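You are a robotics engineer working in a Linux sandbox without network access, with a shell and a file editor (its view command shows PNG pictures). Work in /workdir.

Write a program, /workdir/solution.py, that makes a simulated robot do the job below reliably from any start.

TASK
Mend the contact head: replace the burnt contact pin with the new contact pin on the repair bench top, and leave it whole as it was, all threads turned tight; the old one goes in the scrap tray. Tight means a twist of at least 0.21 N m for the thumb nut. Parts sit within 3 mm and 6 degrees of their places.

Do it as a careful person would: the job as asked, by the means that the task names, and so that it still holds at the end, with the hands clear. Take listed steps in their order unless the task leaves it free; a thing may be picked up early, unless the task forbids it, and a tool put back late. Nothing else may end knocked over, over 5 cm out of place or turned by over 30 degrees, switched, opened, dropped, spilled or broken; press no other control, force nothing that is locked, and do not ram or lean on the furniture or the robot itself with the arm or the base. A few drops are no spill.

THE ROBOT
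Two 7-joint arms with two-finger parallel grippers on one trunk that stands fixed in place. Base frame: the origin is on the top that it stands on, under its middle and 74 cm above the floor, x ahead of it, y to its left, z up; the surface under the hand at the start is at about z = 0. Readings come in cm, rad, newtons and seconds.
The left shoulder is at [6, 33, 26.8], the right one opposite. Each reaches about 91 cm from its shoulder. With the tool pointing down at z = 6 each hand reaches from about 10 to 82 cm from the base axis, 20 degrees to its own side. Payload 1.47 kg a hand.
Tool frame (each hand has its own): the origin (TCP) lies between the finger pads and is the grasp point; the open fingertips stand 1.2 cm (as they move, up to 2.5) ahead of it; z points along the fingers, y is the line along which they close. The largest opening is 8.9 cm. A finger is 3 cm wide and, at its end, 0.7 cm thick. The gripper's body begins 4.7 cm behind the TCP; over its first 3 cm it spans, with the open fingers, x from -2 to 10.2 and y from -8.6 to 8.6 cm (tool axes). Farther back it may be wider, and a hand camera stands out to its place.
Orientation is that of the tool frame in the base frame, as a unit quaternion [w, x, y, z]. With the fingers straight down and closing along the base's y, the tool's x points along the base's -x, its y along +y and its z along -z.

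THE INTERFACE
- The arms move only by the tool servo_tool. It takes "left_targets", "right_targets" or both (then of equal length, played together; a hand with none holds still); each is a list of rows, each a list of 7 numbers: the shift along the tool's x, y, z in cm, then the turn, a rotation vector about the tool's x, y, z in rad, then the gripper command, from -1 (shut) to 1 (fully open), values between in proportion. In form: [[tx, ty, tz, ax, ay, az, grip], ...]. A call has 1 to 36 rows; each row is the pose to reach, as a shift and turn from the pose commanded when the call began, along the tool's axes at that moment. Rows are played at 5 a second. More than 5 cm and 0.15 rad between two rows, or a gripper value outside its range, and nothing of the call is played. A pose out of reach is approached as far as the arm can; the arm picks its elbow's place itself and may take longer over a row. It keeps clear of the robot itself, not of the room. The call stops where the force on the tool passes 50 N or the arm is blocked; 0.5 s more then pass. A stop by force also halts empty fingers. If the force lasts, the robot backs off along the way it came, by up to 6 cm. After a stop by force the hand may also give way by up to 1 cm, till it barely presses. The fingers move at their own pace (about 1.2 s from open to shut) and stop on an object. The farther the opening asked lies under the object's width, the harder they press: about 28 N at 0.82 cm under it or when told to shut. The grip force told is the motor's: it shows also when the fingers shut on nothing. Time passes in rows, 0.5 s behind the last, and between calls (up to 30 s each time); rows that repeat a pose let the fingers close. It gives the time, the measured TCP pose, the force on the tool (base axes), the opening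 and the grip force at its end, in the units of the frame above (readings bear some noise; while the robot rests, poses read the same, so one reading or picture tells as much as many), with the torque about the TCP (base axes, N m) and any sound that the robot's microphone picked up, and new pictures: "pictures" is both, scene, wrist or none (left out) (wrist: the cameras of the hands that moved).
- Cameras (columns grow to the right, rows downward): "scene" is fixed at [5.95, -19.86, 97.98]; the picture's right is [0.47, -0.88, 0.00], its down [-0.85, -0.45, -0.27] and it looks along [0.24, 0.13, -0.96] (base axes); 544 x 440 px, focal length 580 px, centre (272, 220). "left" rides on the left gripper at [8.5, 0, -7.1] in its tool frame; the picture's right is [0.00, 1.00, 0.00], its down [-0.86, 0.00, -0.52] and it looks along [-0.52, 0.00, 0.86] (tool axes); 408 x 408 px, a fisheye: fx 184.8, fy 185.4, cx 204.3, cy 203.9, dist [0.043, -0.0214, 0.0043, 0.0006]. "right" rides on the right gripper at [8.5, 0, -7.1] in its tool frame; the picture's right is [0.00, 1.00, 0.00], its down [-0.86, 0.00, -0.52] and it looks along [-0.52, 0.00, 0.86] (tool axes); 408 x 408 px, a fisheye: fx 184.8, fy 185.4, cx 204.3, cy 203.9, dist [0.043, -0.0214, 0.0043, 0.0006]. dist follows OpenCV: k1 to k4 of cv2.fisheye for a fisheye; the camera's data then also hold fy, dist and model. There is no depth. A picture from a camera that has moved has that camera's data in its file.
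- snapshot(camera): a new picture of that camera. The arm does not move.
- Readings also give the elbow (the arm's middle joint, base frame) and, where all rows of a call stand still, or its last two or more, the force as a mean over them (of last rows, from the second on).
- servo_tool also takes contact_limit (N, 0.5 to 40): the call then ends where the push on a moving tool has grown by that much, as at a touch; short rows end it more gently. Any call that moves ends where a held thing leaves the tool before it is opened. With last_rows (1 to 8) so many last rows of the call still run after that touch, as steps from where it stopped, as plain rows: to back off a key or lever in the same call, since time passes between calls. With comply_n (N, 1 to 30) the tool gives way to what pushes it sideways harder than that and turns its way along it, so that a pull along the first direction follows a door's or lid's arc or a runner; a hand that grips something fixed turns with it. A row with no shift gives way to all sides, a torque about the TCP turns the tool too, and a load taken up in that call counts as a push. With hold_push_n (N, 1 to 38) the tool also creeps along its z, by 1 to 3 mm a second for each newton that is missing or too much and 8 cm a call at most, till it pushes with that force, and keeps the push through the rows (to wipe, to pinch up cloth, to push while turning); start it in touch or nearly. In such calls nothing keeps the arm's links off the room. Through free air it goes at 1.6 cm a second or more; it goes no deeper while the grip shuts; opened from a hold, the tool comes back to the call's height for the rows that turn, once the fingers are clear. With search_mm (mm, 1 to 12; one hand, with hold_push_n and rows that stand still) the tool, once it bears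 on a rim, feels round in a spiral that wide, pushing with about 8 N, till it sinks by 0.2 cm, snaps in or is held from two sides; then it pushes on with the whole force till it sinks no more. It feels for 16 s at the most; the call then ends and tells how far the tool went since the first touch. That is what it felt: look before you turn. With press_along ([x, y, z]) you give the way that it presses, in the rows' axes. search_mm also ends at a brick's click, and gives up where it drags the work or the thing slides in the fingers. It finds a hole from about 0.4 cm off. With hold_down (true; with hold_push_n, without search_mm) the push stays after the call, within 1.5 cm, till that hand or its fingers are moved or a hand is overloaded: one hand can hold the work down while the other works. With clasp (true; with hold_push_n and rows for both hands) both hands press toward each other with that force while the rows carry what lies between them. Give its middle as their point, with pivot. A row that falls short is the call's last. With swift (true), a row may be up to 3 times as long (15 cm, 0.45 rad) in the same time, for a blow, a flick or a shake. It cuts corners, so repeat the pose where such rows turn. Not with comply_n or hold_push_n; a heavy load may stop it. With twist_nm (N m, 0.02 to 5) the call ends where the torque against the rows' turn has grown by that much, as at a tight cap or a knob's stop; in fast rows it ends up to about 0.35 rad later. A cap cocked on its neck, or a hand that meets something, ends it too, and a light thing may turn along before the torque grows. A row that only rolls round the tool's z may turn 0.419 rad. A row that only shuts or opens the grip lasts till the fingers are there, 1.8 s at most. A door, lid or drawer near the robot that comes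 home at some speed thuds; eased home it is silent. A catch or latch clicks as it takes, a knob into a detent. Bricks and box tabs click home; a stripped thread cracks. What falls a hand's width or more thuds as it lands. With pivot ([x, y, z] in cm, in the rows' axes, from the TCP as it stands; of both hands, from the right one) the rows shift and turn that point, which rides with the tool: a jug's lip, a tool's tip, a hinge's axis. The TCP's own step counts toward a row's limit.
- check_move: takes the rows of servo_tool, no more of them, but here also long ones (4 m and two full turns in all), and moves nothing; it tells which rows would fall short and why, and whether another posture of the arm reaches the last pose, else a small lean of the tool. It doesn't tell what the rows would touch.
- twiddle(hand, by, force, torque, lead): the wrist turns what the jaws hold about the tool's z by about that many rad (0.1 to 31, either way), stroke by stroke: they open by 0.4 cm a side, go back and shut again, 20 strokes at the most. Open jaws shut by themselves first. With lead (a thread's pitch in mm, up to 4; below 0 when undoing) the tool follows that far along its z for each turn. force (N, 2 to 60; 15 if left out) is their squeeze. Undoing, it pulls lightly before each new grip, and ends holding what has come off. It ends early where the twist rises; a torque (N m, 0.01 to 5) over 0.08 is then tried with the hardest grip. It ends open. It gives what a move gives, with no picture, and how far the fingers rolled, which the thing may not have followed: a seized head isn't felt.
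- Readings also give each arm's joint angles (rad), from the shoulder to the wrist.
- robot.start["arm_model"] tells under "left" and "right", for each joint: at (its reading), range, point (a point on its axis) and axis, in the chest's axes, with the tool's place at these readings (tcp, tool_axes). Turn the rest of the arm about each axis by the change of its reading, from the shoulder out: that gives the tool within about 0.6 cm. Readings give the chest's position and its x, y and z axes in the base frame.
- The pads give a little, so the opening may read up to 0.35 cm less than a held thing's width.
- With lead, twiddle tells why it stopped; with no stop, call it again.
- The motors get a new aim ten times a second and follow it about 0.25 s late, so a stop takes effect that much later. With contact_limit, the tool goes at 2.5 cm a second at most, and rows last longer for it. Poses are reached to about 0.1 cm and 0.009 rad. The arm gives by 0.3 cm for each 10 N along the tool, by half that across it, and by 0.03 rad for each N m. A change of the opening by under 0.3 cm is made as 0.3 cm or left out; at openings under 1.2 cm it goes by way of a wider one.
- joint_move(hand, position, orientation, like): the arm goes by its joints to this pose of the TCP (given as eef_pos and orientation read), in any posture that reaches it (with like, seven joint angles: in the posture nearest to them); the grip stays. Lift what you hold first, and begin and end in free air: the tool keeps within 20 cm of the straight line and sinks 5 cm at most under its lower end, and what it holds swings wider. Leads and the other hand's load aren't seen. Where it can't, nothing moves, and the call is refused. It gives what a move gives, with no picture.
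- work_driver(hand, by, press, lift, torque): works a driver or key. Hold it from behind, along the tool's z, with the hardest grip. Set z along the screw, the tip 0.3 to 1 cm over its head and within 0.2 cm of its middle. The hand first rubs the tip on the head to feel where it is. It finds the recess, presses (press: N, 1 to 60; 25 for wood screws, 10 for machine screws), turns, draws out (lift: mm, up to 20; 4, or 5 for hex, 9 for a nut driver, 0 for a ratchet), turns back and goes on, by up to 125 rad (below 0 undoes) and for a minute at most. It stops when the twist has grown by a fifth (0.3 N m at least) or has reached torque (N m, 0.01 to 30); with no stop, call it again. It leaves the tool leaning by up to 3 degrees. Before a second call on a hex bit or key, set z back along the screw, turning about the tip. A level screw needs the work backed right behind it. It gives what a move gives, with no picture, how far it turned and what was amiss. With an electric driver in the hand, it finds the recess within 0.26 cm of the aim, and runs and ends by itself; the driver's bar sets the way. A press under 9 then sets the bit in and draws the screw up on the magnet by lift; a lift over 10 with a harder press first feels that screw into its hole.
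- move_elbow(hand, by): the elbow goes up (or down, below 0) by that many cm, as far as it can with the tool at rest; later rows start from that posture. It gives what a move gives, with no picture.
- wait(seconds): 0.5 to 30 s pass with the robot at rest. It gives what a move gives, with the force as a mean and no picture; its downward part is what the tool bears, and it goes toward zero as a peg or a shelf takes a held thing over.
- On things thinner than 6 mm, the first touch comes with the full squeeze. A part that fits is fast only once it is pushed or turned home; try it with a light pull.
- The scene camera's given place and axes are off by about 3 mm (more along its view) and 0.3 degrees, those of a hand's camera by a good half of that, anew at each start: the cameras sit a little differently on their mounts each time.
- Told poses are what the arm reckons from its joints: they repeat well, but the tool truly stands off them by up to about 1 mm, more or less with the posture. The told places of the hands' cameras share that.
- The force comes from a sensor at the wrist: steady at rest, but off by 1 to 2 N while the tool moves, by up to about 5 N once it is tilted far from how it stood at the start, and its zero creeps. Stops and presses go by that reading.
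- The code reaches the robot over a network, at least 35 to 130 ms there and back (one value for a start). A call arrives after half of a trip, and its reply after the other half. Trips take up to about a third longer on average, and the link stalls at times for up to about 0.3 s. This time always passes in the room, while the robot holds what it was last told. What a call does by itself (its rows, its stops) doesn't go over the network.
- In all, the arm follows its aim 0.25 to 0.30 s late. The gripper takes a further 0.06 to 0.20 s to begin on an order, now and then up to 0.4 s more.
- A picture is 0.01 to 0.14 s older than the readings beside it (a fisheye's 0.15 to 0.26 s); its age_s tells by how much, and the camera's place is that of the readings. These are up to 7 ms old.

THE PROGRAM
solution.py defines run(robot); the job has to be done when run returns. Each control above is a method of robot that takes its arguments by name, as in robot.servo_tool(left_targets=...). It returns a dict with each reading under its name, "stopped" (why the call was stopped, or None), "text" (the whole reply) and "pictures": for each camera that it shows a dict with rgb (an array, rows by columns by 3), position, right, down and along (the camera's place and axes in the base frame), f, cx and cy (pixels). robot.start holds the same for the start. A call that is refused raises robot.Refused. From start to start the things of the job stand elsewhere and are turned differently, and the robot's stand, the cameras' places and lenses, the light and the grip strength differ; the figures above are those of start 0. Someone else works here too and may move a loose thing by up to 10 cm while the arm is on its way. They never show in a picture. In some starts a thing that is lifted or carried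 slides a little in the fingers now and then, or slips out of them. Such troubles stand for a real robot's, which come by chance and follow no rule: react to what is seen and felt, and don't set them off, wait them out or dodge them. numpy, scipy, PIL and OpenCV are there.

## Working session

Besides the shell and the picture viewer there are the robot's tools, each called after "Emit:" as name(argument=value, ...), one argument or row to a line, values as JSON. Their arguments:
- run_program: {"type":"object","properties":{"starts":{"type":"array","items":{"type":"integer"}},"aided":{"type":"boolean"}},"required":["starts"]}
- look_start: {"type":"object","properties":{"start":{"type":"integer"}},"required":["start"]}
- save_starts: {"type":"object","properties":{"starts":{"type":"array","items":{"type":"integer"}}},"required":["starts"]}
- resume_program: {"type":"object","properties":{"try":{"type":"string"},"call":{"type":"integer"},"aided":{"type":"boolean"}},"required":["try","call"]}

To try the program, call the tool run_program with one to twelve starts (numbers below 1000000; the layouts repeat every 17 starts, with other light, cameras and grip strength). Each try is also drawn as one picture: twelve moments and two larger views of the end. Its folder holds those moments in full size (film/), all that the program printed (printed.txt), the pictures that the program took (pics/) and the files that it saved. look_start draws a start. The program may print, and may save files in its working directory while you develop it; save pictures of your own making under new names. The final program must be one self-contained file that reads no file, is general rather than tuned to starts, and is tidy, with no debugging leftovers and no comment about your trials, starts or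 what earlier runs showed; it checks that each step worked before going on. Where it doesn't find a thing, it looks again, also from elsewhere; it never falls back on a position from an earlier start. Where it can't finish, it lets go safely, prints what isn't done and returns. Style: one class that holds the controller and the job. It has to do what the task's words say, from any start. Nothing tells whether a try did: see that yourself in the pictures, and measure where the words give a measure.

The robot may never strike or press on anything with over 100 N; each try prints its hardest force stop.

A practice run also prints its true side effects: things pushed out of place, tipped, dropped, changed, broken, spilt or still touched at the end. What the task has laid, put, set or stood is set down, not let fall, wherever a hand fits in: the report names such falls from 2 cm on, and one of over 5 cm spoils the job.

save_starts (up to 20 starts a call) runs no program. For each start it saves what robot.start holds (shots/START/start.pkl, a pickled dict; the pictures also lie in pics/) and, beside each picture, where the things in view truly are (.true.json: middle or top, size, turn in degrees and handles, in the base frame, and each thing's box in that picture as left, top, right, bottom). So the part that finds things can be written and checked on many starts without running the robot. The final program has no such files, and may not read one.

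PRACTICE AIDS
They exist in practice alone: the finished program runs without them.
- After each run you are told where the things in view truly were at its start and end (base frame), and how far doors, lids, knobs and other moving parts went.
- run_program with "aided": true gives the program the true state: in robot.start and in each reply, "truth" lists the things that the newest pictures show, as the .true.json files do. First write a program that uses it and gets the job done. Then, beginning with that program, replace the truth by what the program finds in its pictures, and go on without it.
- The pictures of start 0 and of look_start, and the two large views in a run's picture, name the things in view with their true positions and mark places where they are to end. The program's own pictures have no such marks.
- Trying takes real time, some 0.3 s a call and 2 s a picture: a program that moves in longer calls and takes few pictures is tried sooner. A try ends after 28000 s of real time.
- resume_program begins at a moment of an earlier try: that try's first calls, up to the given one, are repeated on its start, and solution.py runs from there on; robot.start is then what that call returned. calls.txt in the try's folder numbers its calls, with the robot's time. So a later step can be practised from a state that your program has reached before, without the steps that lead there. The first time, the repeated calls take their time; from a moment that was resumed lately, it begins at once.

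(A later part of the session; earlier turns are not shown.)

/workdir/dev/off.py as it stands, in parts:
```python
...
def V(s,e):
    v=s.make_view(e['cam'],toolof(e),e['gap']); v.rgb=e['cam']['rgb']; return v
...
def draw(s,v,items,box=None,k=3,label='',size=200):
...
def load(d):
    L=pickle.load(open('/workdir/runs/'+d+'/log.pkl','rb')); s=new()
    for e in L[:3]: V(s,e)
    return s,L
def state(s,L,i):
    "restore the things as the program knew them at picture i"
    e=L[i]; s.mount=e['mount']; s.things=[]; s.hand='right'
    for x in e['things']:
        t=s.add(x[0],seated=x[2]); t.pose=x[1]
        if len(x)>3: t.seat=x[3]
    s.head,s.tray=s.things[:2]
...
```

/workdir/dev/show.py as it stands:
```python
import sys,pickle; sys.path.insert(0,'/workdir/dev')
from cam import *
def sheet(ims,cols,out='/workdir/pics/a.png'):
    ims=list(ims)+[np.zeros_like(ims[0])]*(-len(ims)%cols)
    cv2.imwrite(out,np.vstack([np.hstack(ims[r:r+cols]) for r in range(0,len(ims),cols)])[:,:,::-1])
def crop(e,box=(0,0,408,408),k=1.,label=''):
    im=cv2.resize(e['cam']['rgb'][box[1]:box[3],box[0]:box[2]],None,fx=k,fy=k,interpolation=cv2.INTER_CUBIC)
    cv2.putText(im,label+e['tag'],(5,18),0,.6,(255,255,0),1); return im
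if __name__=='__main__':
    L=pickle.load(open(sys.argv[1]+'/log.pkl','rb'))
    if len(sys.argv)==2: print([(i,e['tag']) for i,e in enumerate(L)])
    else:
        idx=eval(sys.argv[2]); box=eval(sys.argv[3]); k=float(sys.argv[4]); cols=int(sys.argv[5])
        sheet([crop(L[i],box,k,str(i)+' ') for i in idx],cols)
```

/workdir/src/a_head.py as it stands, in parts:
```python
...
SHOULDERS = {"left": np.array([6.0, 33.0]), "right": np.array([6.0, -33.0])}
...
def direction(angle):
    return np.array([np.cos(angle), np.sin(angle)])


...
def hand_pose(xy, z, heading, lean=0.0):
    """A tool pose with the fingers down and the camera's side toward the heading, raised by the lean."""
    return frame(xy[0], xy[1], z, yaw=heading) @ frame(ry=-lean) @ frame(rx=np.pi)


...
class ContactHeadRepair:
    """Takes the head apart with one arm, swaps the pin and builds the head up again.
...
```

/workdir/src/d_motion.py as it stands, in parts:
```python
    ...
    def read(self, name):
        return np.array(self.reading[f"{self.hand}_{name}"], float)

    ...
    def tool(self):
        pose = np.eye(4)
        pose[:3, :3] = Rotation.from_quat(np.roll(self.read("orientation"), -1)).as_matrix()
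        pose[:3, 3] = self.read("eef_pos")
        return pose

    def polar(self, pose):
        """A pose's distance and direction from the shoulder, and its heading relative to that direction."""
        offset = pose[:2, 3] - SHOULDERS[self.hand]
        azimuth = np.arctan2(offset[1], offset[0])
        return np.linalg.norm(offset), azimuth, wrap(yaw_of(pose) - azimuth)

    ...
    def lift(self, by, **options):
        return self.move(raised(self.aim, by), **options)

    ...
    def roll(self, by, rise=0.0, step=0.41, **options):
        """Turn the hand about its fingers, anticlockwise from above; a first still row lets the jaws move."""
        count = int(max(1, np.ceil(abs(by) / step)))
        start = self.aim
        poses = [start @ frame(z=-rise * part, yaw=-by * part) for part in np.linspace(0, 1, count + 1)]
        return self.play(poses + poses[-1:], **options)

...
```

View /workdir/pics/a.png

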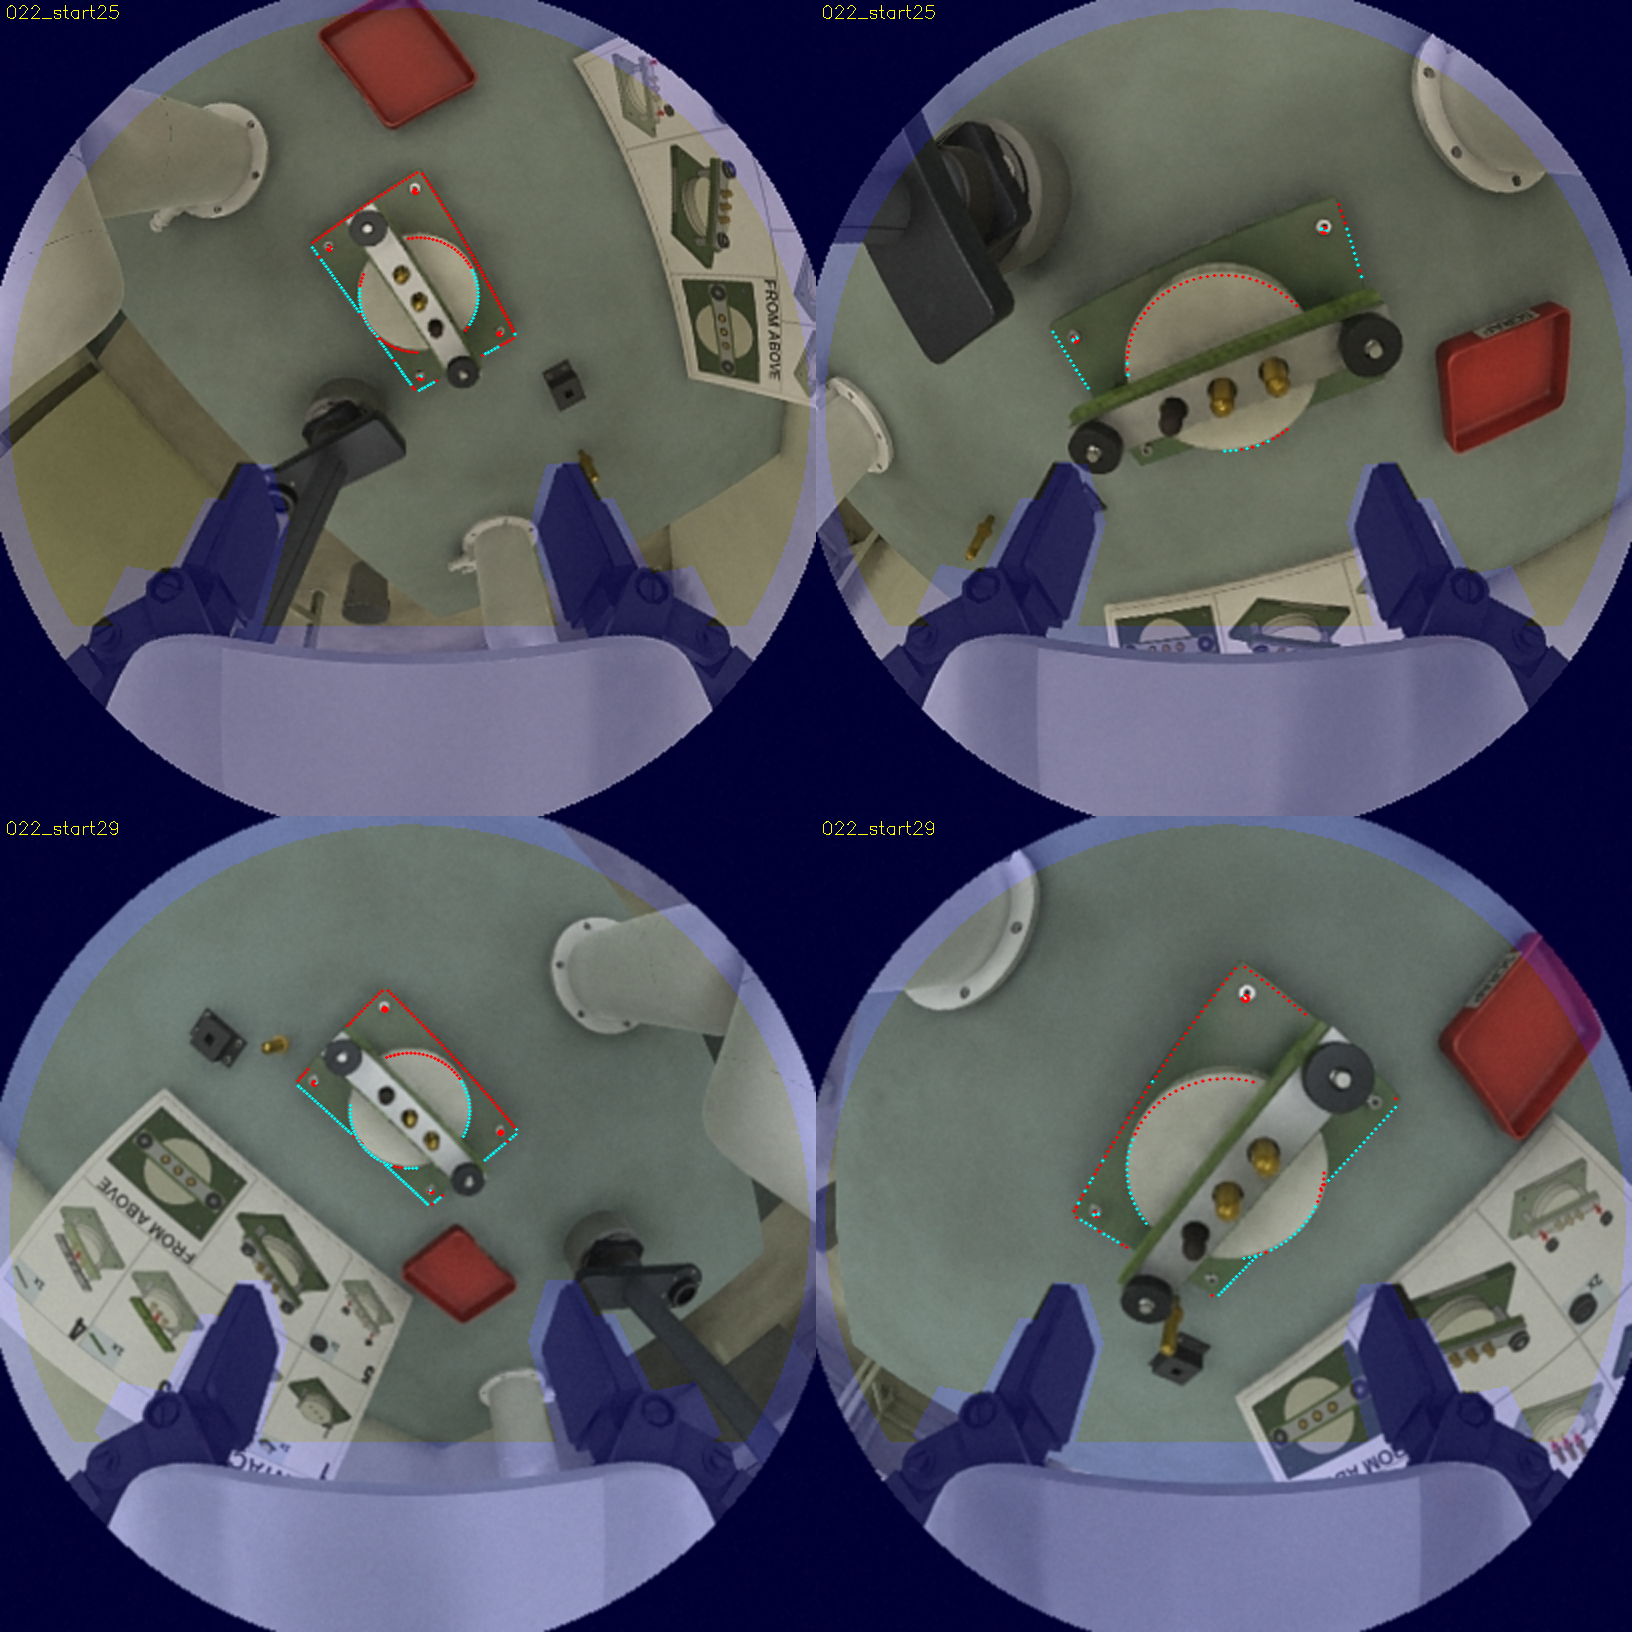

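```bash
cd /workdir && grep -n "def see_load" -A16 dev/src_019/*.py | cut -d- -f3- ; for s in 17 19 28 18 22 30 31 32; do echo "=== $s"; awk '/> carry new pin/{p=1} /> carry guide/{if(p){exit}} p' runs/022_start$s/trace.txt | grep -E "grip |grasp|fit new|TRUE contact pin.*\[0.0|!!" | cut -c1-200 | head -9; done
```

```text
dev/src_019/e_job.py:232:    def see_load(self, view):
        """Measure how the held part lies in the fingers."""
        part = self.held
        slack = (0.3, 0.1, 0.2, 0.01, 0.03, 0.02) if "bar" in part.name else (0.3, 0.05, 0.03, 0, 0.003, 0)
        pose, support = self.fit([view], part.name, view.tool @ part.grip, slack)
        if support > 0.4:
            part.grip = np.linalg.inv(view.tool) @ pose
        part.pose = view.tool @ part.grip
        return support

    def let_go(self):
        part, self.held = self.held, None
        part.pose = self.tool @ part.grip
        self.set_gap(GRASPS[part.name][0] + 1.3)

    def set_down(self, part, z):
        """Lower the held part straight down till it rests on a surface at about z, and let go."""
=== 17
      grasp [0. 0. 0.] heading 180 cost 0.0 True awk 0.3
      fit new pin [45.98 -11.67 -0.70|yaw 1.0 tilt 0.0] 0.89
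      fit new pin [46.11 -11.64 -0.69|yaw 0.6 tilt 0.0] 0.84
  > refit new pin
          grip [-0.25 0.03 6.13|yaw -0.0 tilt 0.0]
          grip [-0.25 0.03 6.13|yaw -0.0 tilt 0.0]
          grip [-0.48 0.01 6.13|yaw -0.0 tilt 0.0]
          grip [-0.48 0.01 6.13|yaw -0.0 tilt 0.0]
          grip [-0.32 -0.02 6.13|yaw -0.0 tilt 0.0]
=== 19
      grasp [0. 0. 0.] heading -113 cost 0.0 True awk 0.1
      fit new pin [18.94 -15.86 -0.00|yaw 1.4 tilt 0.0] 0.88
      fit new pin [18.93 -15.88 0.00|yaw 3.3 tilt 0.0] 0.88
  > refit new pin
          grip [0.02 0.02 5.71|yaw 0.0 tilt 0.0]
          grip [-0.24 0.04 6.04|yaw 0.0 tilt 0.0]
          grip [-0.27 0.09 6.72|yaw 0.0 tilt 0.0]
          grip [-0.51 0.07 6.72|yaw 0.0 tilt 0.0]
          grip [-0.63 0.08 7.09|yaw 0.0 tilt 0.0]
=== 28
      grasp [0. 0. 0.] heading 90 cost 0.0 True awk 0.1
      fit new pin [29.41 -25.47 -0.43|yaw 0.1 tilt 0.0] 0.84
      fit new pin [29.39 -25.57 -0.43|yaw 0.4 tilt 0.0] 0.81
  > refit new pin
          grip [-0.18 0.04 6.11|yaw 0.0 tilt 0.0]
          grip [-0.10 0.07 6.11|yaw -0.0 tilt 0.0]
          grip [-0.14 0.07 6.11|yaw -0.0 tilt 0.0]
          grip [-0.19 0.05 6.11|yaw -0.0 tilt 0.0]
          grip [-0.24 0.06 6.11|yaw -0.0 tilt 0.0]
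=== 18
      grasp [0. 0. 0.] heading -113 cost 0.0 True awk 0.9
      fit new pin [45.08 -17.00 -0.54|yaw -0.1 tilt 0.0] 0.88
      fit new pin [45.11 -16.92 -0.53|yaw 0.1 tilt 0.0] 0.84
  > refit new pin
          grip [-0.45 0.02 5.74|yaw 0.0 tilt 0.0]
          grip [-0.23 0.08 5.74|yaw 0.0 tilt 0.0]
          grip [-0.25 0.08 5.74|yaw 0.0 tilt 0.0]
          grip [-0.19 0.12 5.74|yaw 0.0 tilt 0.0]
          grip [-0.21 0.14 5.74|yaw 0.0 tilt 0.1]
=== 22
      grasp [0. 0. 0.] heading 112 cost 0.0 True awk 0.3
      fit new pin [40.74 -26.11 0.00|yaw -0.7 tilt 0.0] 0.88
      fit new pin [40.77 -26.14 0.00|yaw -0.8 tilt 0.0] 0.83
  > refit new pin
          grip [0.10 -0.01 5.78|yaw -0.0 tilt 0.0]
          grip [0.09 -0.04 5.78|yaw -0.0 tilt 0.0]
          grip [0.04 -0.04 5.78|yaw 0.0 tilt 0.0]
          grip [0.03 -0.05 5.78|yaw 0.0 tilt 0.0]
          grip [0.03 -0.03 5.78|yaw 0.0 tilt 0.0]
=== 30
      grasp [0. 0. 0.] heading -90 cost 0.0 True awk 0.1
      fit new pin [23.54 -9.10 -0.31|yaw -1.8 tilt 0.0] 0.73
      fit new pin [23.53 -8.98 -0.31|yaw -1.5 tilt 0.0] 0.75
  > refit new pin
          grip [-0.06 0.04 5.73|yaw 0.0 tilt 0.0]
          grip [0.09 0.01 5.73|yaw 0.0 tilt 0.0]
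          grip [0.07 0.03 5.73|yaw 0.0 tilt 0.0]
          grip [0.05 0.02 5.73|yaw 0.0 tilt 0.0]
          grip [0.08 0.00 5.73|yaw 0.0 tilt 0.1]
=== 31
      grasp [0. 0. 0.] heading 158 cost 0.0 True awk 0.1
      fit new pin [35.28 -8.74 -0.01|yaw 1.3 tilt 0.0] 0.81
      fit new pin [35.31 -8.76 -0.01|yaw 4.3 tilt 0.0] 0.86
  > refit new pin
          grip [0.06 -0.08 5.77|yaw 0.0 tilt 0.0]
          grip [0.09 -0.10 5.77|yaw 0.0 tilt 0.0]
      fit new pin [28.02 -20.11 3.11|yaw 134.6 tilt 0.0] 0.79
=== 32
      grasp [0. 0. 0.] heading 112 cost 0.0 True awk 0.2
      fit new pin [10.86 -13.59 -0.01|yaw -3.1 tilt 0.0] 0.77
      fit new pin [10.89 -13.66 -0.01|yaw -3.0 tilt 0.0] 0.84
  > refit new pin
          grip [0.07 0.07 5.78|yaw -0.0 tilt 0.0]
          grip [0.12 0.12 5.79|yaw -0.0 tilt 0.0]
          grip [0.12 0.13 5.79|yaw -0.0 tilt 0.0]
          grip [0.11 0.13 5.78|yaw -0.0 tilt 0.0]
      fit new pin [21.03 -9.04 3.12|yaw 90.0 tilt 0.0] 0.78
```

```bash
cd /workdir && cat > dev/g2.py <<'EOF'
exec(open('/workdir/dev/off.py').read())
ims=[]
for r in (17,19,28,18,22,30):
    s,L=load('022_start%d'%r)
    idx=[i for i,e in enumerate(L) if e['held']=='new pin' and 'line_up' in e['tag']]
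    for i in idx[:2]:
        e=L[i]; state(s,L,i); v=V(s,e); g=L[idx[0]]['grip']
        ims.append(draw(s,v,[('new pin',v.tool@g)],box=(164,200,244,300),k=5,label='%d %d'%(r,i)))
sheet(ims,4)
EOF
python3 dev/g2.py
```

```text
(no output)
```

View /workdir/pics/a.png

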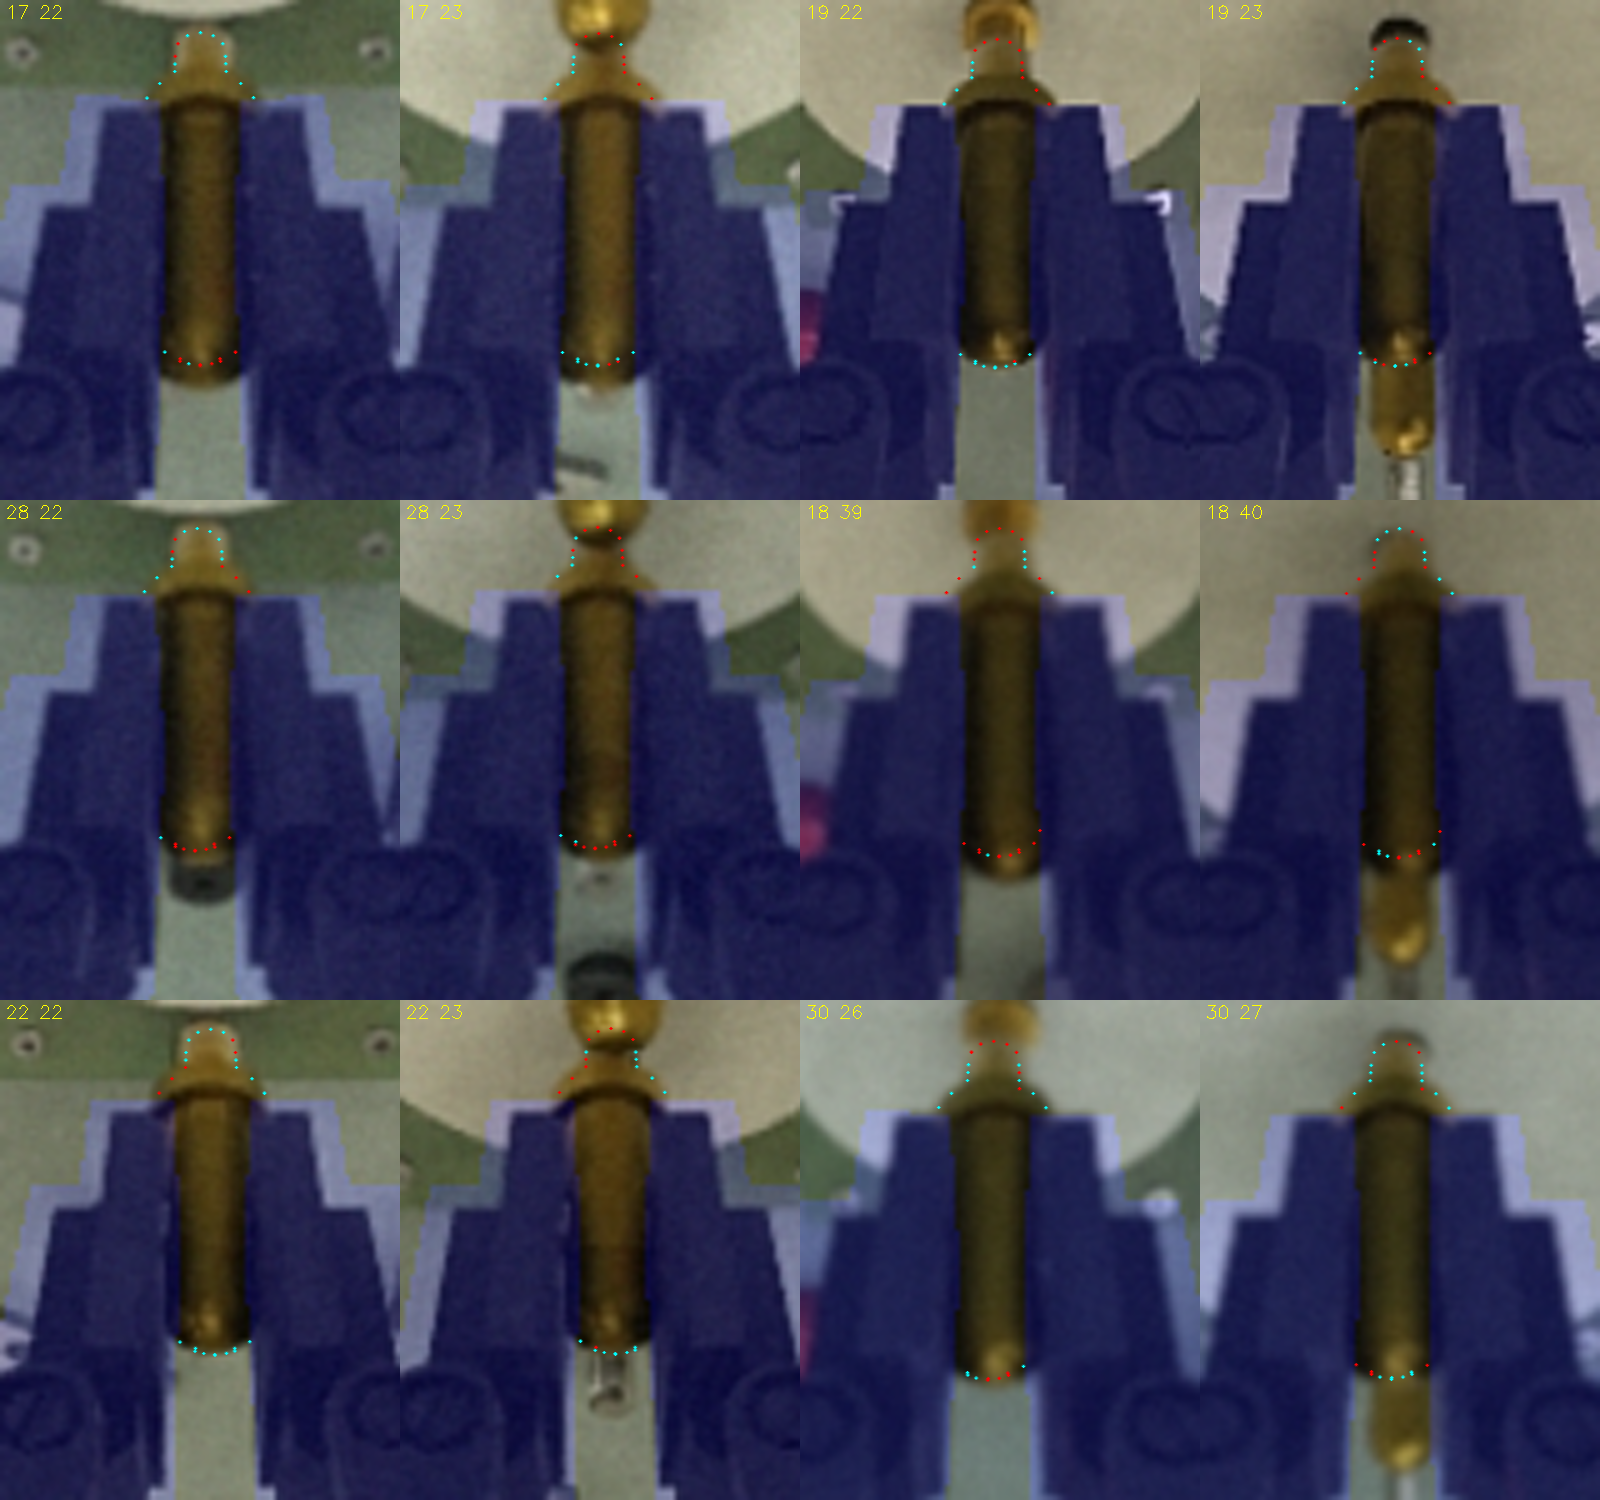

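```bash
cd /workdir && for s in 17 19 28 18 22 30 31 32; do echo "=== $s"; awk '/> carry/{printf "\n%s %s:", $3,$4} /grip \[/{gsub(/\|.*/,"]"); printf " %s %s %s",$2,$3,$4} /> line_up/{printf " |"} /!!/{printf " !!"}' runs/022_start$s/trace.txt | grep -v "pin:" | grep "|"; done
```

```text
=== 17
guide bar: | [0.05 0.03 2.62] [0.02 0.02 2.68] [0.00 0.03 2.66] [0.02 0.03 2.65]
clamp bar: | [-0.26 0.02 2.68] [-0.26 0.02 2.74]
nut : | [-0.08 -0.05 2.65] [-0.09 -0.06 2.65]
nut : | [-0.04 -0.09 2.61] [-0.06 -0.11 2.61]
=== 19
guide bar: | [0.02 0.00 2.56] [0.02 0.02 2.55]
clamp bar: | [-0.03 0.07 2.63] [-0.02 0.07 2.62]
nut : | [-0.04 0.02 2.68] [-0.06 0.00 2.68]
nut : | [-0.05 -0.04 2.61] [-0.07 -0.00 2.61]
=== 28
guide bar: | [-0.04 0.06 2.62] [-0.06 0.08 2.62]
clamp bar: | [-0.25 0.07 2.60] [-0.25 0.04 2.60] [-0.27 0.06 2.61]
nut : | [-0.08 -0.05 2.59] [-0.04 -0.06 2.59]
nut : | [-0.15 -0.11 2.64] [-0.18 -0.11 2.64] [-0.19 -0.14 2.64] [-0.19 -0.12 2.64]
=== 18
guide bar: | [0.13 -0.11 2.68] [0.17 -0.08 2.63] [0.17 -0.12 2.64]
clamp bar: | [0.15 -0.08 2.64] [0.16 -0.08 2.63] [0.16 -0.09 2.62]
nut : | [0.02 0.02 2.64] [0.07 0.02 2.64]
nut : | [0.10 0.04 2.67] [0.10 0.08 2.67]
=== 22
guide bar: | [-0.18 -0.02 2.66] [-0.18 -0.05 2.61] [-0.17 -0.03 2.62] [-0.19 -0.05 2.65] [-0.14 -0.03 2.61]
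clamp bar: | [-0.13 -0.03 3.01] [-0.16 -0.03 3.02] [-0.16 -0.03 3.02]
nut : | [0.09 -0.08 2.66] [0.09 -0.07 2.66]
nut : | [0.06 -0.07 2.67] [0.10 -0.09 2.67] [0.07 -0.08 2.67]
=== 30
guide bar: | [-0.04 0.04 2.66] [-0.06 0.04 2.63] [-0.03 0.03 2.68]
clamp bar: | [-0.03 -0.02 2.64] [-0.03 -0.01 2.63]
nut : | [0.04 -0.03 2.60] [0.03 -0.06 2.60] [0.04 -0.07 2.60]
nut : | [0.03 -0.01 2.66] [0.03 -0.01 2.66]
=== 31
guide bar: | [0.02 -0.11 2.58] [0.04 -0.12 2.60] [0.03 -0.13 2.60] [0.03 -0.10 2.61] [0.04 -0.12 2.61]
clamp bar: | [0.04 -0.11 2.58] [0.01 -0.09 2.58]
nut : | [-0.01 -0.06 2.60] [0.01 -0.08 2.60]
nut : | [0.12 -0.07 2.66] [0.10 -0.09 2.66]
=== 32
guide bar: | [-0.04 0.11 2.72] [-0.06 0.09 2.70] [-0.02 0.08 2.68] [-0.01 0.08 2.68] [-0.02 0.13 2.71]
clamp bar: | [0.12 0.09 2.64] [0.13 0.11 2.65]
nut : | [-0.02 -0.06 2.63] [-0.05 -0.09 2.63] [-0.07 -0.09 2.63] [-0.07 -0.09 2.63]
nut : | [-0.05 -0.07 2.64] [-0.05 -0.11 2.64]
```

```bash
cd /workdir && for s in 24 33; do echo "=== $s"; awk '/slipped/{p=1} p' runs/022_start$s/trace.txt | grep -v "servo\|PIC" | cut -c1-220 | head -50; done
```

```text
=== 24
    !! the nut slipped out of the fingers
  > seek nut
         TRUE thumb nut [31.4, -24.3, 0.8] -172.0 180 [0.0, 1.5]
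      fit new pin [32.98 -20.38 0.02|yaw -1.8 tilt 0.0] 0.84
      located [31.33 -24.44 1.49|yaw -32.4 tilt 180.0]
  > reach_round nut
      #111 check_move t: (row 19: joint 4 at its end (1 is at the shoulder); short by 0.2 cm and 0.105 rad; another posture of the arm reaches the last pose)
      #112 check_move t: (row 19: joint 4 at its end (1 is at the shoulder); short by 0.2 cm and 0.105 rad; another posture of the arm reaches the last pose)
      #113 check_move t: (row 19: joint 4 at its end (1 is at the shoulder); short by 0.2 cm and 0.105 rad; another posture of the arm reaches the last pose)
      #114 check_move t: (row 19: joint 4 at its end (1 is at the shoulder); short by 0.2 cm and 0.105 rad; another posture of the arm reaches the last pose)
      #115 check_move t: (row 24: the arm would meet the robot's body; short by 0.2 cm and 0.052 rad; another posture of the arm reaches the last pose)
      #116 check_move t: (row 20: joint 4 at its end (1 is at the shoulder); short by 0.3 cm and 0.122 rad; another posture of the arm reaches the last pose)
      #117 check_move t: (row 17: joint 4 at its end (1 is at the shoulder); short by 0.3 cm and 0.105 rad; another posture of the arm reaches the last pose)
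      #118 check_move t: (row 20: joint 4 at its end (1 is at the shoulder); short by 0.1 cm and 0.122 rad; another posture of the arm reaches the last pose)
      #119 check_move t: (row 24: the arm would meet the robot's body; short by 0.5 cm and 0.105 rad; another posture of the arm reaches the last pose)
      #120 check_move t: (row 19: joint 4 at its end (1 is at the shoulder); short by 0.4 cm and 0.175 rad; no clear posture reaches the last pose from here; it does 
      #121 check_move t: (row 19: joint 4 at its end (1 is at the shoulder); short by 0.4 cm and 0.175 rad; no clear posture reaches the last pose from here; it does 
      #122 check_move t: (row 19: joint 4 at its end (1 is at the shoulder); short by 0.4 cm and 0.175 rad; no clear posture reaches the last pose from here; it does 
      #123 check_move t: (row 19: joint 4 at its end (1 is at the shoulder); short by 0.4 cm and 0.175 rad; no clear posture reaches the last pose from here; it does 
      #124 check_move t: (row 20: joint 4 at its end (1 is at the shoulder); short by 0.6 cm and 0.122 rad; no clear posture reaches the last pose from here; it does 
      #125 check_move t: (row 19: joint 4 at its end (1 is at the shoulder); short by 0.4 cm and 0.07 rad; no clear posture reaches the last pose from here; it does w
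      #126 check_move t: (row 17: joint 4 at its end (1 is at the shoulder); short by 0.3 cm and 0.122 rad; no clear posture reaches the last pose from here; it does 
      #127 check_move t: (row 21: joint 4 at its end (1 is at the shoulder); short by 0.1 cm and 0.122 rad; no clear posture reaches the last pose from here; it does 
      #128 check_move t: (row 20: joint 4 at its end (1 is at the shoulder); short by 0.9 cm and 0.122 rad; no clear posture reaches the last pose from here; it does 
      #129 check_move t: (row 11: joint 4 at its end (1 is at the shoulder); short by 0.4 cm and 0.279 rad; another posture of the arm reaches the last pose)
      #130 check_move t: (row 11: joint 4 at its end (1 is at the shoulder); short by 0.4 cm and 0.279 rad; another posture of the arm reaches the last pose)
      #131 check_move t: (row 11: joint 4 at its end (1 is at the shoulder); short by 0.4 cm and 0.279 rad; another posture of the arm reaches the last pose)
      #132 check_move t: (row 11: joint 4 at its end (1 is at the shoulder); short by 0.4 cm and 0.279 rad; another posture of the arm reaches the last pose)
      grasp [ 1.08 -1.    0.  ] heading 90 cost 9.1 False awk 0.5
    #134 check_move t: (row 20: joint 4 at its end (1 is at the shoulder); short by 0.2 cm and 0.157 rad; another posture of the arm reaches the last pose)
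    #135 check_move t: (row 20: joint 4 at its end (1 is at the shoulder); short by 0.2 cm and 0.157 rad; another posture of the arm reaches the last pose)
    #136 check_move t: (row 20: joint 4 at its end (1 is at the shoulder); short by 0.2 cm and 0.157 rad; another posture of the arm reaches the last pose)
    #137 check_move t: (row 20: joint 4 at its end (1 is at the shoulder); short by 0.2 cm and 0.157 rad; another posture of the arm reaches the last pose)
      fit nut [31.29 -24.53 1.50|yaw -31.8 tilt 180.0] 1.00
      fit nut [31.31 -24.55 1.51|yaw -31.2 tilt 180.0] 1.00
  > draw_off nut
  > park nut
    > seek nut
           TRUE thumb nut [33.9, -31.7, 1.5] 125.0 90 [-0.1, 3.1]
      #177 check_move t: (row 5: joint 6, 7 at its end (1 is at the shoulder); short by 0.1 cm and 0.07 rad; another posture of the arm reaches the last pose)
      #178 check_move t: (row 5: joint 6, 7 at its end (1 is at the shoulder); short by 0.1 cm and 0.07 rad; another posture of the arm reaches the last pose)
      #179 check_move t: (row 5: joint 6, 7 at its end (1 is at the shoulder); short by 0.1 cm and 0.07 rad; another posture of the arm reaches the last pose)
      #180 check_move t: (row 5: joint 6, 7 at its end (1 is at the shoulder); short by 0.1 cm and 0.07 rad; another posture of the arm reaches the last pose)
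      #181 check_move t: (row 5: joint 6, 7 at its end (1 is at the shoulder); short by 0.7 cm and 0.122 rad; another posture of the arm reaches the last pose)
      #182 check_move t: (row 4: joint 6, 7 at its end (1 is at the shoulder); short by 0.2 cm and 0.07 rad; another posture of the arm reaches the last pose)
      #183 check_move t: (row 6: joint 6, 7 at its end (1 is at the shoulder); short by 0.5 cm and 0.122 rad; another posture of the arm reaches the last pose)
      #184 check_move t: (row 6: joint 6, 7 at its end (1 is at the shoulder); short by 0.2 cm and 0.175 rad; another posture of the arm reaches the last pose)
      #185 check_move t: (row 4: joint 6, 7 at its end (1 is at the shoulder); short by 1.0 cm and 0.087 rad; another posture of the arm reaches the last pose)
      #186 check_move t: (row 5: joint 6, 7 at its end (1 is at the shoulder); short by 0.5 cm and 0.07 rad; another posture of the arm reaches the last pose)
      #187 check_move t: (row 5: joint 6, 7 at its end (1 is at the shoulder); short by 0.5 cm and 0.07 rad; another posture of the arm reaches the last pose)
=== 33
      !! the clamp bar slipped out of the fingers
  > seek clamp bar
         TRUE clamp bar [26.1, 3.4, 4.8] -141.0 32 [0.0, 9.6]
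         TRUE thumb nut [24.0, 10.4, 0.8] -117.0 0 [0.0, 1.5]
      fit head [20.80 -6.18 -0.01|yaw 90.1 tilt 0.0] 0.88
      fit nut [34.47 2.61 -0.03|yaw 171.7 tilt 0.0] 0.99
      fit nut [24.03 10.27 -0.02|yaw -171.8 tilt 0.0] 1.00
      located None
      fit head [20.79 -6.16 -0.02|yaw 90.1 tilt 0.0] 0.85
      fit nut [34.44 2.62 -0.02|yaw 171.4 tilt 0.0] 0.96
      fit nut [23.98 10.28 -0.02|yaw -171.6 tilt 0.0] 0.95
      located [47.34 -11.97 0.64|yaw 81.7 tilt 28.2]
      fit tray [36.59 -12.78 0.00|yaw 63.3 tilt 0.0] 0.70
      fit burnt pin [36.71 -12.70 0.43|yaw 68.5 tilt 0.0] 0.73
      located None
      fit head [20.79 -6.19 -0.02|yaw 90.1 tilt 0.0] 0.88
      fit tray [36.52 -12.87 0.00|yaw 63.2 tilt 0.0] 0.83
      fit burnt pin [36.67 -12.71 0.42|yaw 69.0 tilt 0.0] 0.68
      located [48.50 10.00 1.20|yaw 92.5 tilt 28.5]
      fit nut [34.42 2.65 0.01|yaw 171.6 tilt 0.0] 1.00
      located [48.54 17.64 4.13|yaw 45.6 tilt 29.3]
  > reach_round clamp bar
      #399 check_move t: (row 10: joint 1 at its end (1 is at the shoulder); short by 0.9 cm and 0.035 rad; no clear posture reaches the last pose from here; it does 
      #400 check_move t: (row 8: joint 1 at its end (1 is at the shoulder); short by 0.8 cm and 0.052 rad; no clear posture reaches the last pose from here; it does w
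      #401 check_move t: (row 6: joint 1 at its end (1 is at the shoulder); short by 2.8 cm and 0.105 rad; no clear posture reaches the last pose from here; it does w
      #402 check_move t: (row 9: joint 1 at its end (1 is at the shoulder); short by 2.4 cm and 0.052 rad; no clear posture reaches the last pose from here; it does w
      #403 check_move t: (row 7: joint 1 at its end (1 is at the shoulder); short by 3.5 cm and 0.07 rad; no clear posture reaches the last pose from here; it does wi
      #404 check_move t: (row 11: joint 1 at its end (1 is at the shoulder); short by 0.9 cm and 0.122 rad; no clear posture reaches the last pose from here; it does 
      #405 check_move t: (row 8: joint 1 at its end (1 is at the shoulder); short by 0.6 cm and 0.105 rad; no clear posture reaches the last pose from here; it does w
      #406 check_move t: (row 8: joint 1 at its end (1 is at the shoulder); short by 2.7 cm and 0.087 rad; no clear posture reaches the last pose from here; it does w
      #407 check_move t: (row 11: joint 1 at its end (1 is at the shoulder); short by 1.3 cm and 0.122 rad; no clear posture reaches the last pose from here; it does 
      #408 check_move t: (row 9: joint 1 at its end (1 is at the shoulder); short by 0.9 cm and 0.157 rad; no clear posture reaches the last pose from here; it does w
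      #409 check_move t: (row 6: joint 1 at its end (1 is at the shoulder); short by 2.0 cm and 0.035 rad; no clear posture reaches the last pose from here; it does w
      #410 check_move t: (row 8: joint 1 at its end (1 is at the shoulder); short by 2.6 cm and 0.122 rad; no clear posture reaches the last pose from here; it does w
      #411 check_move t: (row 21: joint 1 at its end (1 is at the shoulder); short by 0.4 cm and 0.07 rad; no clear posture reaches the last pose from here; it does w
      #412 check_move t: (row 7: joint 1 at its end (1 is at the shoulder); short by 0.5 cm and 0.087 rad; no clear posture reaches the last pose from here; it does w
      #413 check_move t: (row 9: joint 1 at its end (1 is at the shoulder); short by 0.4 cm and 0.105 rad; no clear posture reaches the last pose from here; it does w
      #414 check_move t: (row 22: the arm is stretched; short by 0.7 cm and 0.052 rad; no clear posture reaches the last pose from here; it does with the tool turned 
      #415 check_move t: (row 8: joint 1 at its end (1 is at the shoulder); short by 2.2 cm and 0.14 rad; no clear posture reaches the last pose from here; it does wi
      #416 check_move t: (row 10: joint 1 at its end (1 is at the shoulder); short by 2.7 cm and 0.087 rad; no clear posture reaches the last pose from here; it does 
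      #417 check_move t: (row 9: joint 1 at its end (1 is at the shoulder); short by 0.6 cm and 0.052 rad; no clear posture reaches the last pose from here; it does w
      #418 check_move t: (row 5: joint 1 at its end (1 is at the shoulder); short by 0.6 cm and 0.017 rad; no clear posture reaches the last pose from here; it does w
      #419 check_move t: (row 7: joint 1 at its end (1 is at the shoulder); short by 1.3 cm and 0.087 rad; no clear posture reaches the last pose from here; it does w
      #420 check_move t: (row 9: joint 1 at its end (1 is at the shoulder); short by 3.3 cm and 0.052 rad; no clear posture reaches the last pose from here; it does w
      #421 check_move t: (row 7: joint 1 at its end (1 is at the shoulder); short by 1.7 cm and 0.052 rad; no clear posture reaches the last pose from here; it does w
      #422 check_move t: (row 9: joint 1 at its end (1 is at the shoulder); short by 1.9 cm and 0.052 rad; no clear posture reaches the last pose from here; it does w
      #423 check_move t: (row 7: joint 1 at its end (1 is at the shoulder); short by 0.5 cm and 0.052 rad; no clear posture reaches the last pose from here; it does w
      #424 check_move t: (row 10: joint 1 at its end (1 is at the shoulder); short by 1.0 cm and 0.07 rad; no clear posture reaches the last pose from here; it does w
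      #425 check_move t: (row 6: joint 1 at its end (1 is at the shoulder); short by 2.5 cm and 0.035 rad; no clear posture reaches the last pose from here; it does w
      #426 check_move t: (row 11: joint 1 at its end (1 is at the shoulder); short by 0.5 cm and 0.052 rad; no clear posture reaches the last pose from here; it does 
```

```bash
cd /workdir && awk '/slipped/{p=1} p' runs/022_start24/trace.txt | awk '/> draw_off nut/{p=1} p' | sed -E 's/\(1 is at the shoulder\)//; s/short by[^;]*;//' | awk '/check_move/{k=$0; sub(/#[0-9]+/,"",k); sub(/row [0-9]+/,"",k); k=substr(k,1,120); c[k]++; next} {print} END{for(k in c) print c[k],k}' | cut -c1-200 | head -90; grep -n "PIC" runs/022_start33/trace.txt | awk -F: '$1>0' | tail -24 | tr '\n' ' '; grep -n "seek clamp" runs/022_start33/trace.txt
```

```text
  > draw_off nut
    #151 184 servo 5 [31.31, -26.0, 4.24] F [0.1, -0.7, -1.2] Tz -0.04 gap 2.96 24.8 J7 0.04 
  > park nut
    #154 190 servo 18 [35.82, -30.55, 13.81] F [0.1, -0.3, 0.0] Tz 0.02 gap 2.96 24.7 J7 2.08 
    #155 194 servo 19 [35.79, -30.5, 4.45] F [-0.1, -0.4, 0.0] Tz 0.01 gap 2.96 25.0 J7 2.08 
    #156 197 servo 16 [35.82, -30.53, 2.96] F [0.4, -0.3, 1.2] Tz -0.01 gap 2.96 25.3 J7 2.08  row 12 (right hand): changed by as much as was asked
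    #157 199 servo 3 [35.82, -30.53, 2.96] F [0.3, -0.5, 0.8] Tz 0.0 gap 4.24 0.0 J7 2.08 
    #158 200 servo 3 [35.78, -30.5, 8.3] F [0.3, -0.1, 0.1] Tz 0.03 gap 4.24 0.0 J7 2.07 
    > seek nut
      #161 204 servo 18 [34.81, -31.27, 17.01] F [0.1, 0.1, -0.4] Tz 0.0 gap 4.24 0.1 J7 0.34 
      #162 205 servo 1 [34.79, -31.28, 16.99] F [-0.3, -0.1, -0.1] Tz -0.01 gap 4.24 0.1 J7 0.34 
        #164 PIC 14
           TRUE thumb nut [33.9, -31.7, 1.5] 125.0 90 [-0.1, 3.1]
      #167 210 servo 13 [34.68, -31.27, 17.02] F [-0.3, -0.1, 0.0] Tz 0.0 gap 4.24 0.1 J7 1.38 
      #168 210 servo 1 [34.79, -31.28, 17.0] F [-0.2, -0.1, -0.1] Tz -0.01 gap 4.24 0.0 J7 1.38 
        #170 PIC 15
      #173 215 servo 14 [34.75, -31.31, 16.99] F [-0.2, -0.3, 0.4] Tz -0.01 gap 4.24 0.0 J7 2.75 
      #174 216 servo 1 [34.74, -31.29, 16.99] F [-0.1, -0.3, 0.5] Tz -0.01 gap 4.24 0.1 J7 2.75 
        #176 PIC 16
        fit new pin [33.03 -20.39 0.01|yaw -4.6 tilt 0.0] 0.88
        located [34.44 -31.44 1.48|yaw -155.8 tilt 90.0]
> carry nut
  > unscrew nut
    > reach_round nut
        !! the arm cannot get to the nut
> withdraw
  #213 223 servo 3 [34.74, -31.29, 16.98] F [-0.1, 0.3, 0.4] Tz -0.02 gap 5.56 0.2 J7 2.75 
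  #214 224 servo 2 [34.72, -31.3, 20.1] F [0.0, -0.2, -0.1] Tz -0.01 gap 5.56 0.0 J7 2.77 
9          check_move t: (: joint 6, 7 at its end ;  another posture of the arm reaches the last pose)
27        check_move t: (: joint 6, 7 at its end ;  another posture of the arm reaches the last pose)
328:          #265 PIC 30 332:          #268 PIC 31 337:          #271 PIC 32 341:          #274 PIC 33 347:      #279 PIC 34 355:      #285 PIC 35 361:      #288 PIC 36 381:      #304 PIC 37 386:      #310 PIC 38 389:      #316 PIC 39 392:      #322 PIC 40 398:      #326 PIC 41 401:      #332 PIC 42 404:      #338 PIC 43 407:      #344 PIC 44 414:      #350 PIC 45 417:      #356 PIC 46 420:      #362 PIC 47 423:      #368 PIC 48 429:      #374 PIC 49 432:      #380 PIC 50 435:      #386 PIC 51 438:      #392 PIC 52 445:      #398 PIC 53 378:  > seek clamp bar
```

```bash
cd /workdir && cp solution.py dev/sol_022.py && sed -n 170,180p runs/022_start24/calls.txt | cut -c1-150; cat > solution.py <<'EOF'
import numpy as np
def run(robot):
    def show(t,o): print(t,o['right_eef_pos'],o['right_joint angles'],o['right_elbow'],o['clock'],o.get('stopped'))
    o=robot.wait(seconds=0.5); show('now',o)
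    print([(round(j['range'][0],2),round(j['range'][1],2)) for j in robot.start.get('arm_model',{}).get('right',{}).get('joints',[])])
    for by in (30,30,-5,30):
        o=robot.move_elbow(hand='right',by=by); show(by,o); print(o['text'][-200:].split('\n')[-1])
EOF
python3 -c "
import pickle
s=pickle.load(open('shots/0/start.pkl','rb')); print(s['arm_model']['right'])"
```

```text
170 211.5 s snapshot
171 211.5 s check_move
172 211.6 s check_move
173 215.0 s servo_tool
174 215.8 s servo_tool
175 216.8 s wait
176 216.9 s snapshot
177 217.0 s check_move
178 217.2 s check_move
179 217.3 s check_move
180 217.3 s check_move
{'at': [-1.16029, -0.35936, 0.75695, 2.09178, 0.25168, 1.32418, 2.64295], 'range': [[-3.05433, 3.05433], [-2.02458, 2.05949], [-3.05433, 3.05433], [-0.05236, 3.15905], [-3.05433, 3.05433], [-1.65806, 3.10669], [-3.05433, 3.05433]], 'point': [[6.0, -33.0, 0.0], [6.0, -33.0, 0.0], [1.89, -23.55, 27.43], [6.62, -25.39, 28.77], [38.32, -40.47, 27.69], [38.32, -40.47, 27.69], [44.99, -44.1, 17.99]], 'axis': [[0.0, 0.0, 1.0], [0.917, 0.399, 0.0], [-0.1403, 0.3225, 0.9361], [0.4101, 0.8795, -0.2415], [0.8515, -0.4641, -0.2442], [0.4786, 0.878, 0.0], [0.0, 0.0, -1.0]], 'slides': [False, False, False, False, False, False, False], 'tcp': [44.99, -44.1, 3.01], 'tool_axes': [[-1.0, 0.0004, 0.0], [0.0004, 1.0, 0.0], [0.0, 0.0, -1.0]]}
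```

Emit:
resume_program(
  try="022_start24",
  call=176,
  aided=true,
)

```text
start 24: the program ran to its end; ended at 222 s after 5 calls; force stops 0; side effects: none; picture: runs/023_start24/film.png
truly, at the start (base frame, cm): contact pin middle [17.0, -8.8, 6.3], turned -45.0 degrees; contact pin middle [18.9, -10.8, 6.3], turned -45.0 degrees; contact pin middle [33.0, -20.2, 3.1], turned 129.0 degrees; guide bar middle [18.9, -10.8, 6.1], turned -45.0 degrees; clamp bar middle [18.9, -10.8, 7.0], turned -45.0 degrees; thumb nut middle [13.6, -5.4, 8.1], turned -45.0 degrees; thumb nut middle [24.3, -16.1, 8.1], turned -45.0 degrees; burnt contact pin middle [20.9, -12.7, 6.3], turned -45.0 degrees; leaflet middle [44.1, 5.7, 13.3], turned -51.0 degrees; contact head body middle [18.9, -10.8, 4.6], turned -45.0 degrees
truly, at the end (base frame, cm): contact pin middle [17.0, -8.8, 6.3], turned -45.0 degrees; contact pin middle [18.9, -10.8, 6.3], turned -45.0 degrees; contact pin middle [33.0, -20.2, 3.1], turned 129.0 degrees; guide bar middle [18.9, -10.8, 6.1], turned -45.0 degrees; clamp bar middle [18.9, -10.8, 7.0], turned -45.0 degrees; thumb nut middle [13.6, -5.4, 8.1], turned -45.0 degrees; thumb nut middle [33.9, -31.7, 1.5], turned 125.0 degrees; burnt contact pin middle [20.9, -12.8, 6.3], turned -45.0 degrees; contact head body middle [18.9, -10.8, 4.6], turned -45.0 degrees; leaflet middle [44.1, 5.7, 13.3], turned -51.0 degrees
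now [34.74, -31.29, 16.98] [-1.834, -1.11, 1.218, 2.389, -2.133, -1.457, 2.747] [17.41, -9.7, 41.4] 217.9 None
[]
30 [34.75, -31.29, 16.98] [-1.691, -0.712, 1.297, 2.33, -2.388, -1.168, 3.053] [13.2, -15.7, 49.91] 219.2 None
chest axes: [[1.0, 0.0, 0.0], [0.0, 1.0, 0.0], [0.0, 0.0, 1.0]]
30 [34.75, -31.3, 16.98] [-1.691, -0.714, 1.297, 2.33, -2.386, -1.169, 3.051] [13.18, -15.6, 49.92] 220.1 None
chest axes: [[1.0, 0.0, 0.0], [0.0, 1.0, 0.0], [0.0, 0.0, 1.0]]
-5 [34.76, -31.3, 16.98] [-1.78, -0.963, 1.248, 2.368, -2.215, -1.342, 2.848] [15.71, -11.43, 44.9] 221.2 None
chest axes: [[1.0, 0.0, 0.0], [0.0, 1.0, 0.0], [0.0, 0.0, 1.0]]
30 [34.75, -31.29, 16.98] [-1.689, -0.709, 1.297, 2.33, -2.389, -1.166, 3.056] [13.21, -15.7, 50.01] 222.3 None
chest axes: [[1.0, 0.0, 0.0], [0.0, 1.0, 0.0], [0.0, 0.0, 1.0]]
```

```bash
cd /workdir && cat src/*.py > solution.py && cat >> solution.py <<'EOF'
def run(robot):
    def show(t,o): print(t,o['right_eef_pos'],o['right_joint angles'],o['right_elbow'],o['clock'],o.get('stopped'))
    o=robot.wait(seconds=0.5); show('now',o); robot.start=o
    s=ContactHeadRepair(robot); s.gap=4.24
    print(s.lift(42-s.aim[2,3])); show('up',s.reading)
    az=s.polar(s.tool)[1]
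    for r,z,w in ((38,42,0),(38,42,-2.3),(38,42,2.3),(45,42,0),(45,50,0)):
        pose=hand_pose(SHOULDERS['right']+r*direction(az),z,az+w)
        try:
            o=robot.joint_move(hand='right',position=pose[:3,3].tolist(),orientation=np.roll(Rotation.from_matrix(pose[:3,:3]).as_quat(),1).tolist(),like=[az,0,0,1.7,0,1.3,-w]); show((r,z,w),o); print(o['text'][:300]); break
        except robot.Refused as e: print((r,z,w),e)
EOF
```

```text
(no output)
```

Emit:
resume_program(
  try="022_start24",
  call=176,
  aided=true,
)

```text
start 24: the program ran to its end; ended at 227 s after 3 calls; force stops 0; side effects: none; picture: runs/024_start24/film.png
truly, at the start (base frame, cm): contact pin middle [17.0, -8.8, 6.3], turned -45.0 degrees; contact pin middle [18.9, -10.8, 6.3], turned -45.0 degrees; contact pin middle [33.0, -20.2, 3.1], turned 129.0 degrees; guide bar middle [18.9, -10.8, 6.1], turned -45.0 degrees; clamp bar middle [18.9, -10.8, 7.0], turned -45.0 degrees; thumb nut middle [13.6, -5.4, 8.1], turned -45.0 degrees; thumb nut middle [24.3, -16.1, 8.1], turned -45.0 degrees; burnt contact pin middle [20.9, -12.7, 6.3], turned -45.0 degrees; leaflet middle [44.1, 5.7, 13.3], turned -51.0 degrees; contact head body middle [18.9, -10.8, 4.6], turned -45.0 degrees
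truly, at the end (base frame, cm): contact pin middle [17.0, -8.8, 6.3], turned -45.0 degrees; contact pin middle [18.9, -10.8, 6.3], turned -45.0 degrees; contact pin middle [33.0, -20.2, 3.1], turned 129.0 degrees; guide bar middle [18.9, -10.8, 6.1], turned -45.0 degrees; clamp bar middle [18.9, -10.8, 7.0], turned -45.0 degrees; thumb nut middle [13.6, -5.4, 8.1], turned -45.0 degrees; thumb nut middle [33.9, -31.7, 1.5], turned 125.0 degrees; burnt contact pin middle [20.9, -12.8, 6.3], turned -45.0 degrees; scrap tray top [11.9, 11.9, 0.4], turned -45.0 degrees
now [34.75, -31.29, 16.99] [-1.834, -1.11, 1.218, 2.389, -2.133, -1.457, 2.747] [17.41, -9.69, 41.39] 217.9 None
False
up [34.69, -31.45, 34.13] [-1.744, -0.773, 1.018, 1.939, -2.501, -1.655, 3.06] [13.6, -15.6, 49.73] 220.1 None
(38, 42, 0) [43.95, -30.94, 41.97] [0.031, -0.281, 0.017, 1.777, 0.007, 1.649, -0.005] [2.9, -33.0, 56.41] 226.9 None
clock: 226.9
left_eef_pos: [24.89, 16.66, 58.01]
left_orientation: [0.001, -0.011, 1.0, 0.0]
left_ft_force: [-0.2, -0.1, 0.3]
left_wrist_torque: [0.0, -0.04, -0.01]
left_finger_gap: 8.89
left_grasp_force: 0.0
left_joint angles: [0.553, -0.367, 0.089, 1.297, 0.038, 2.208, -2.461]
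left_elbow: [1.01, 3
```

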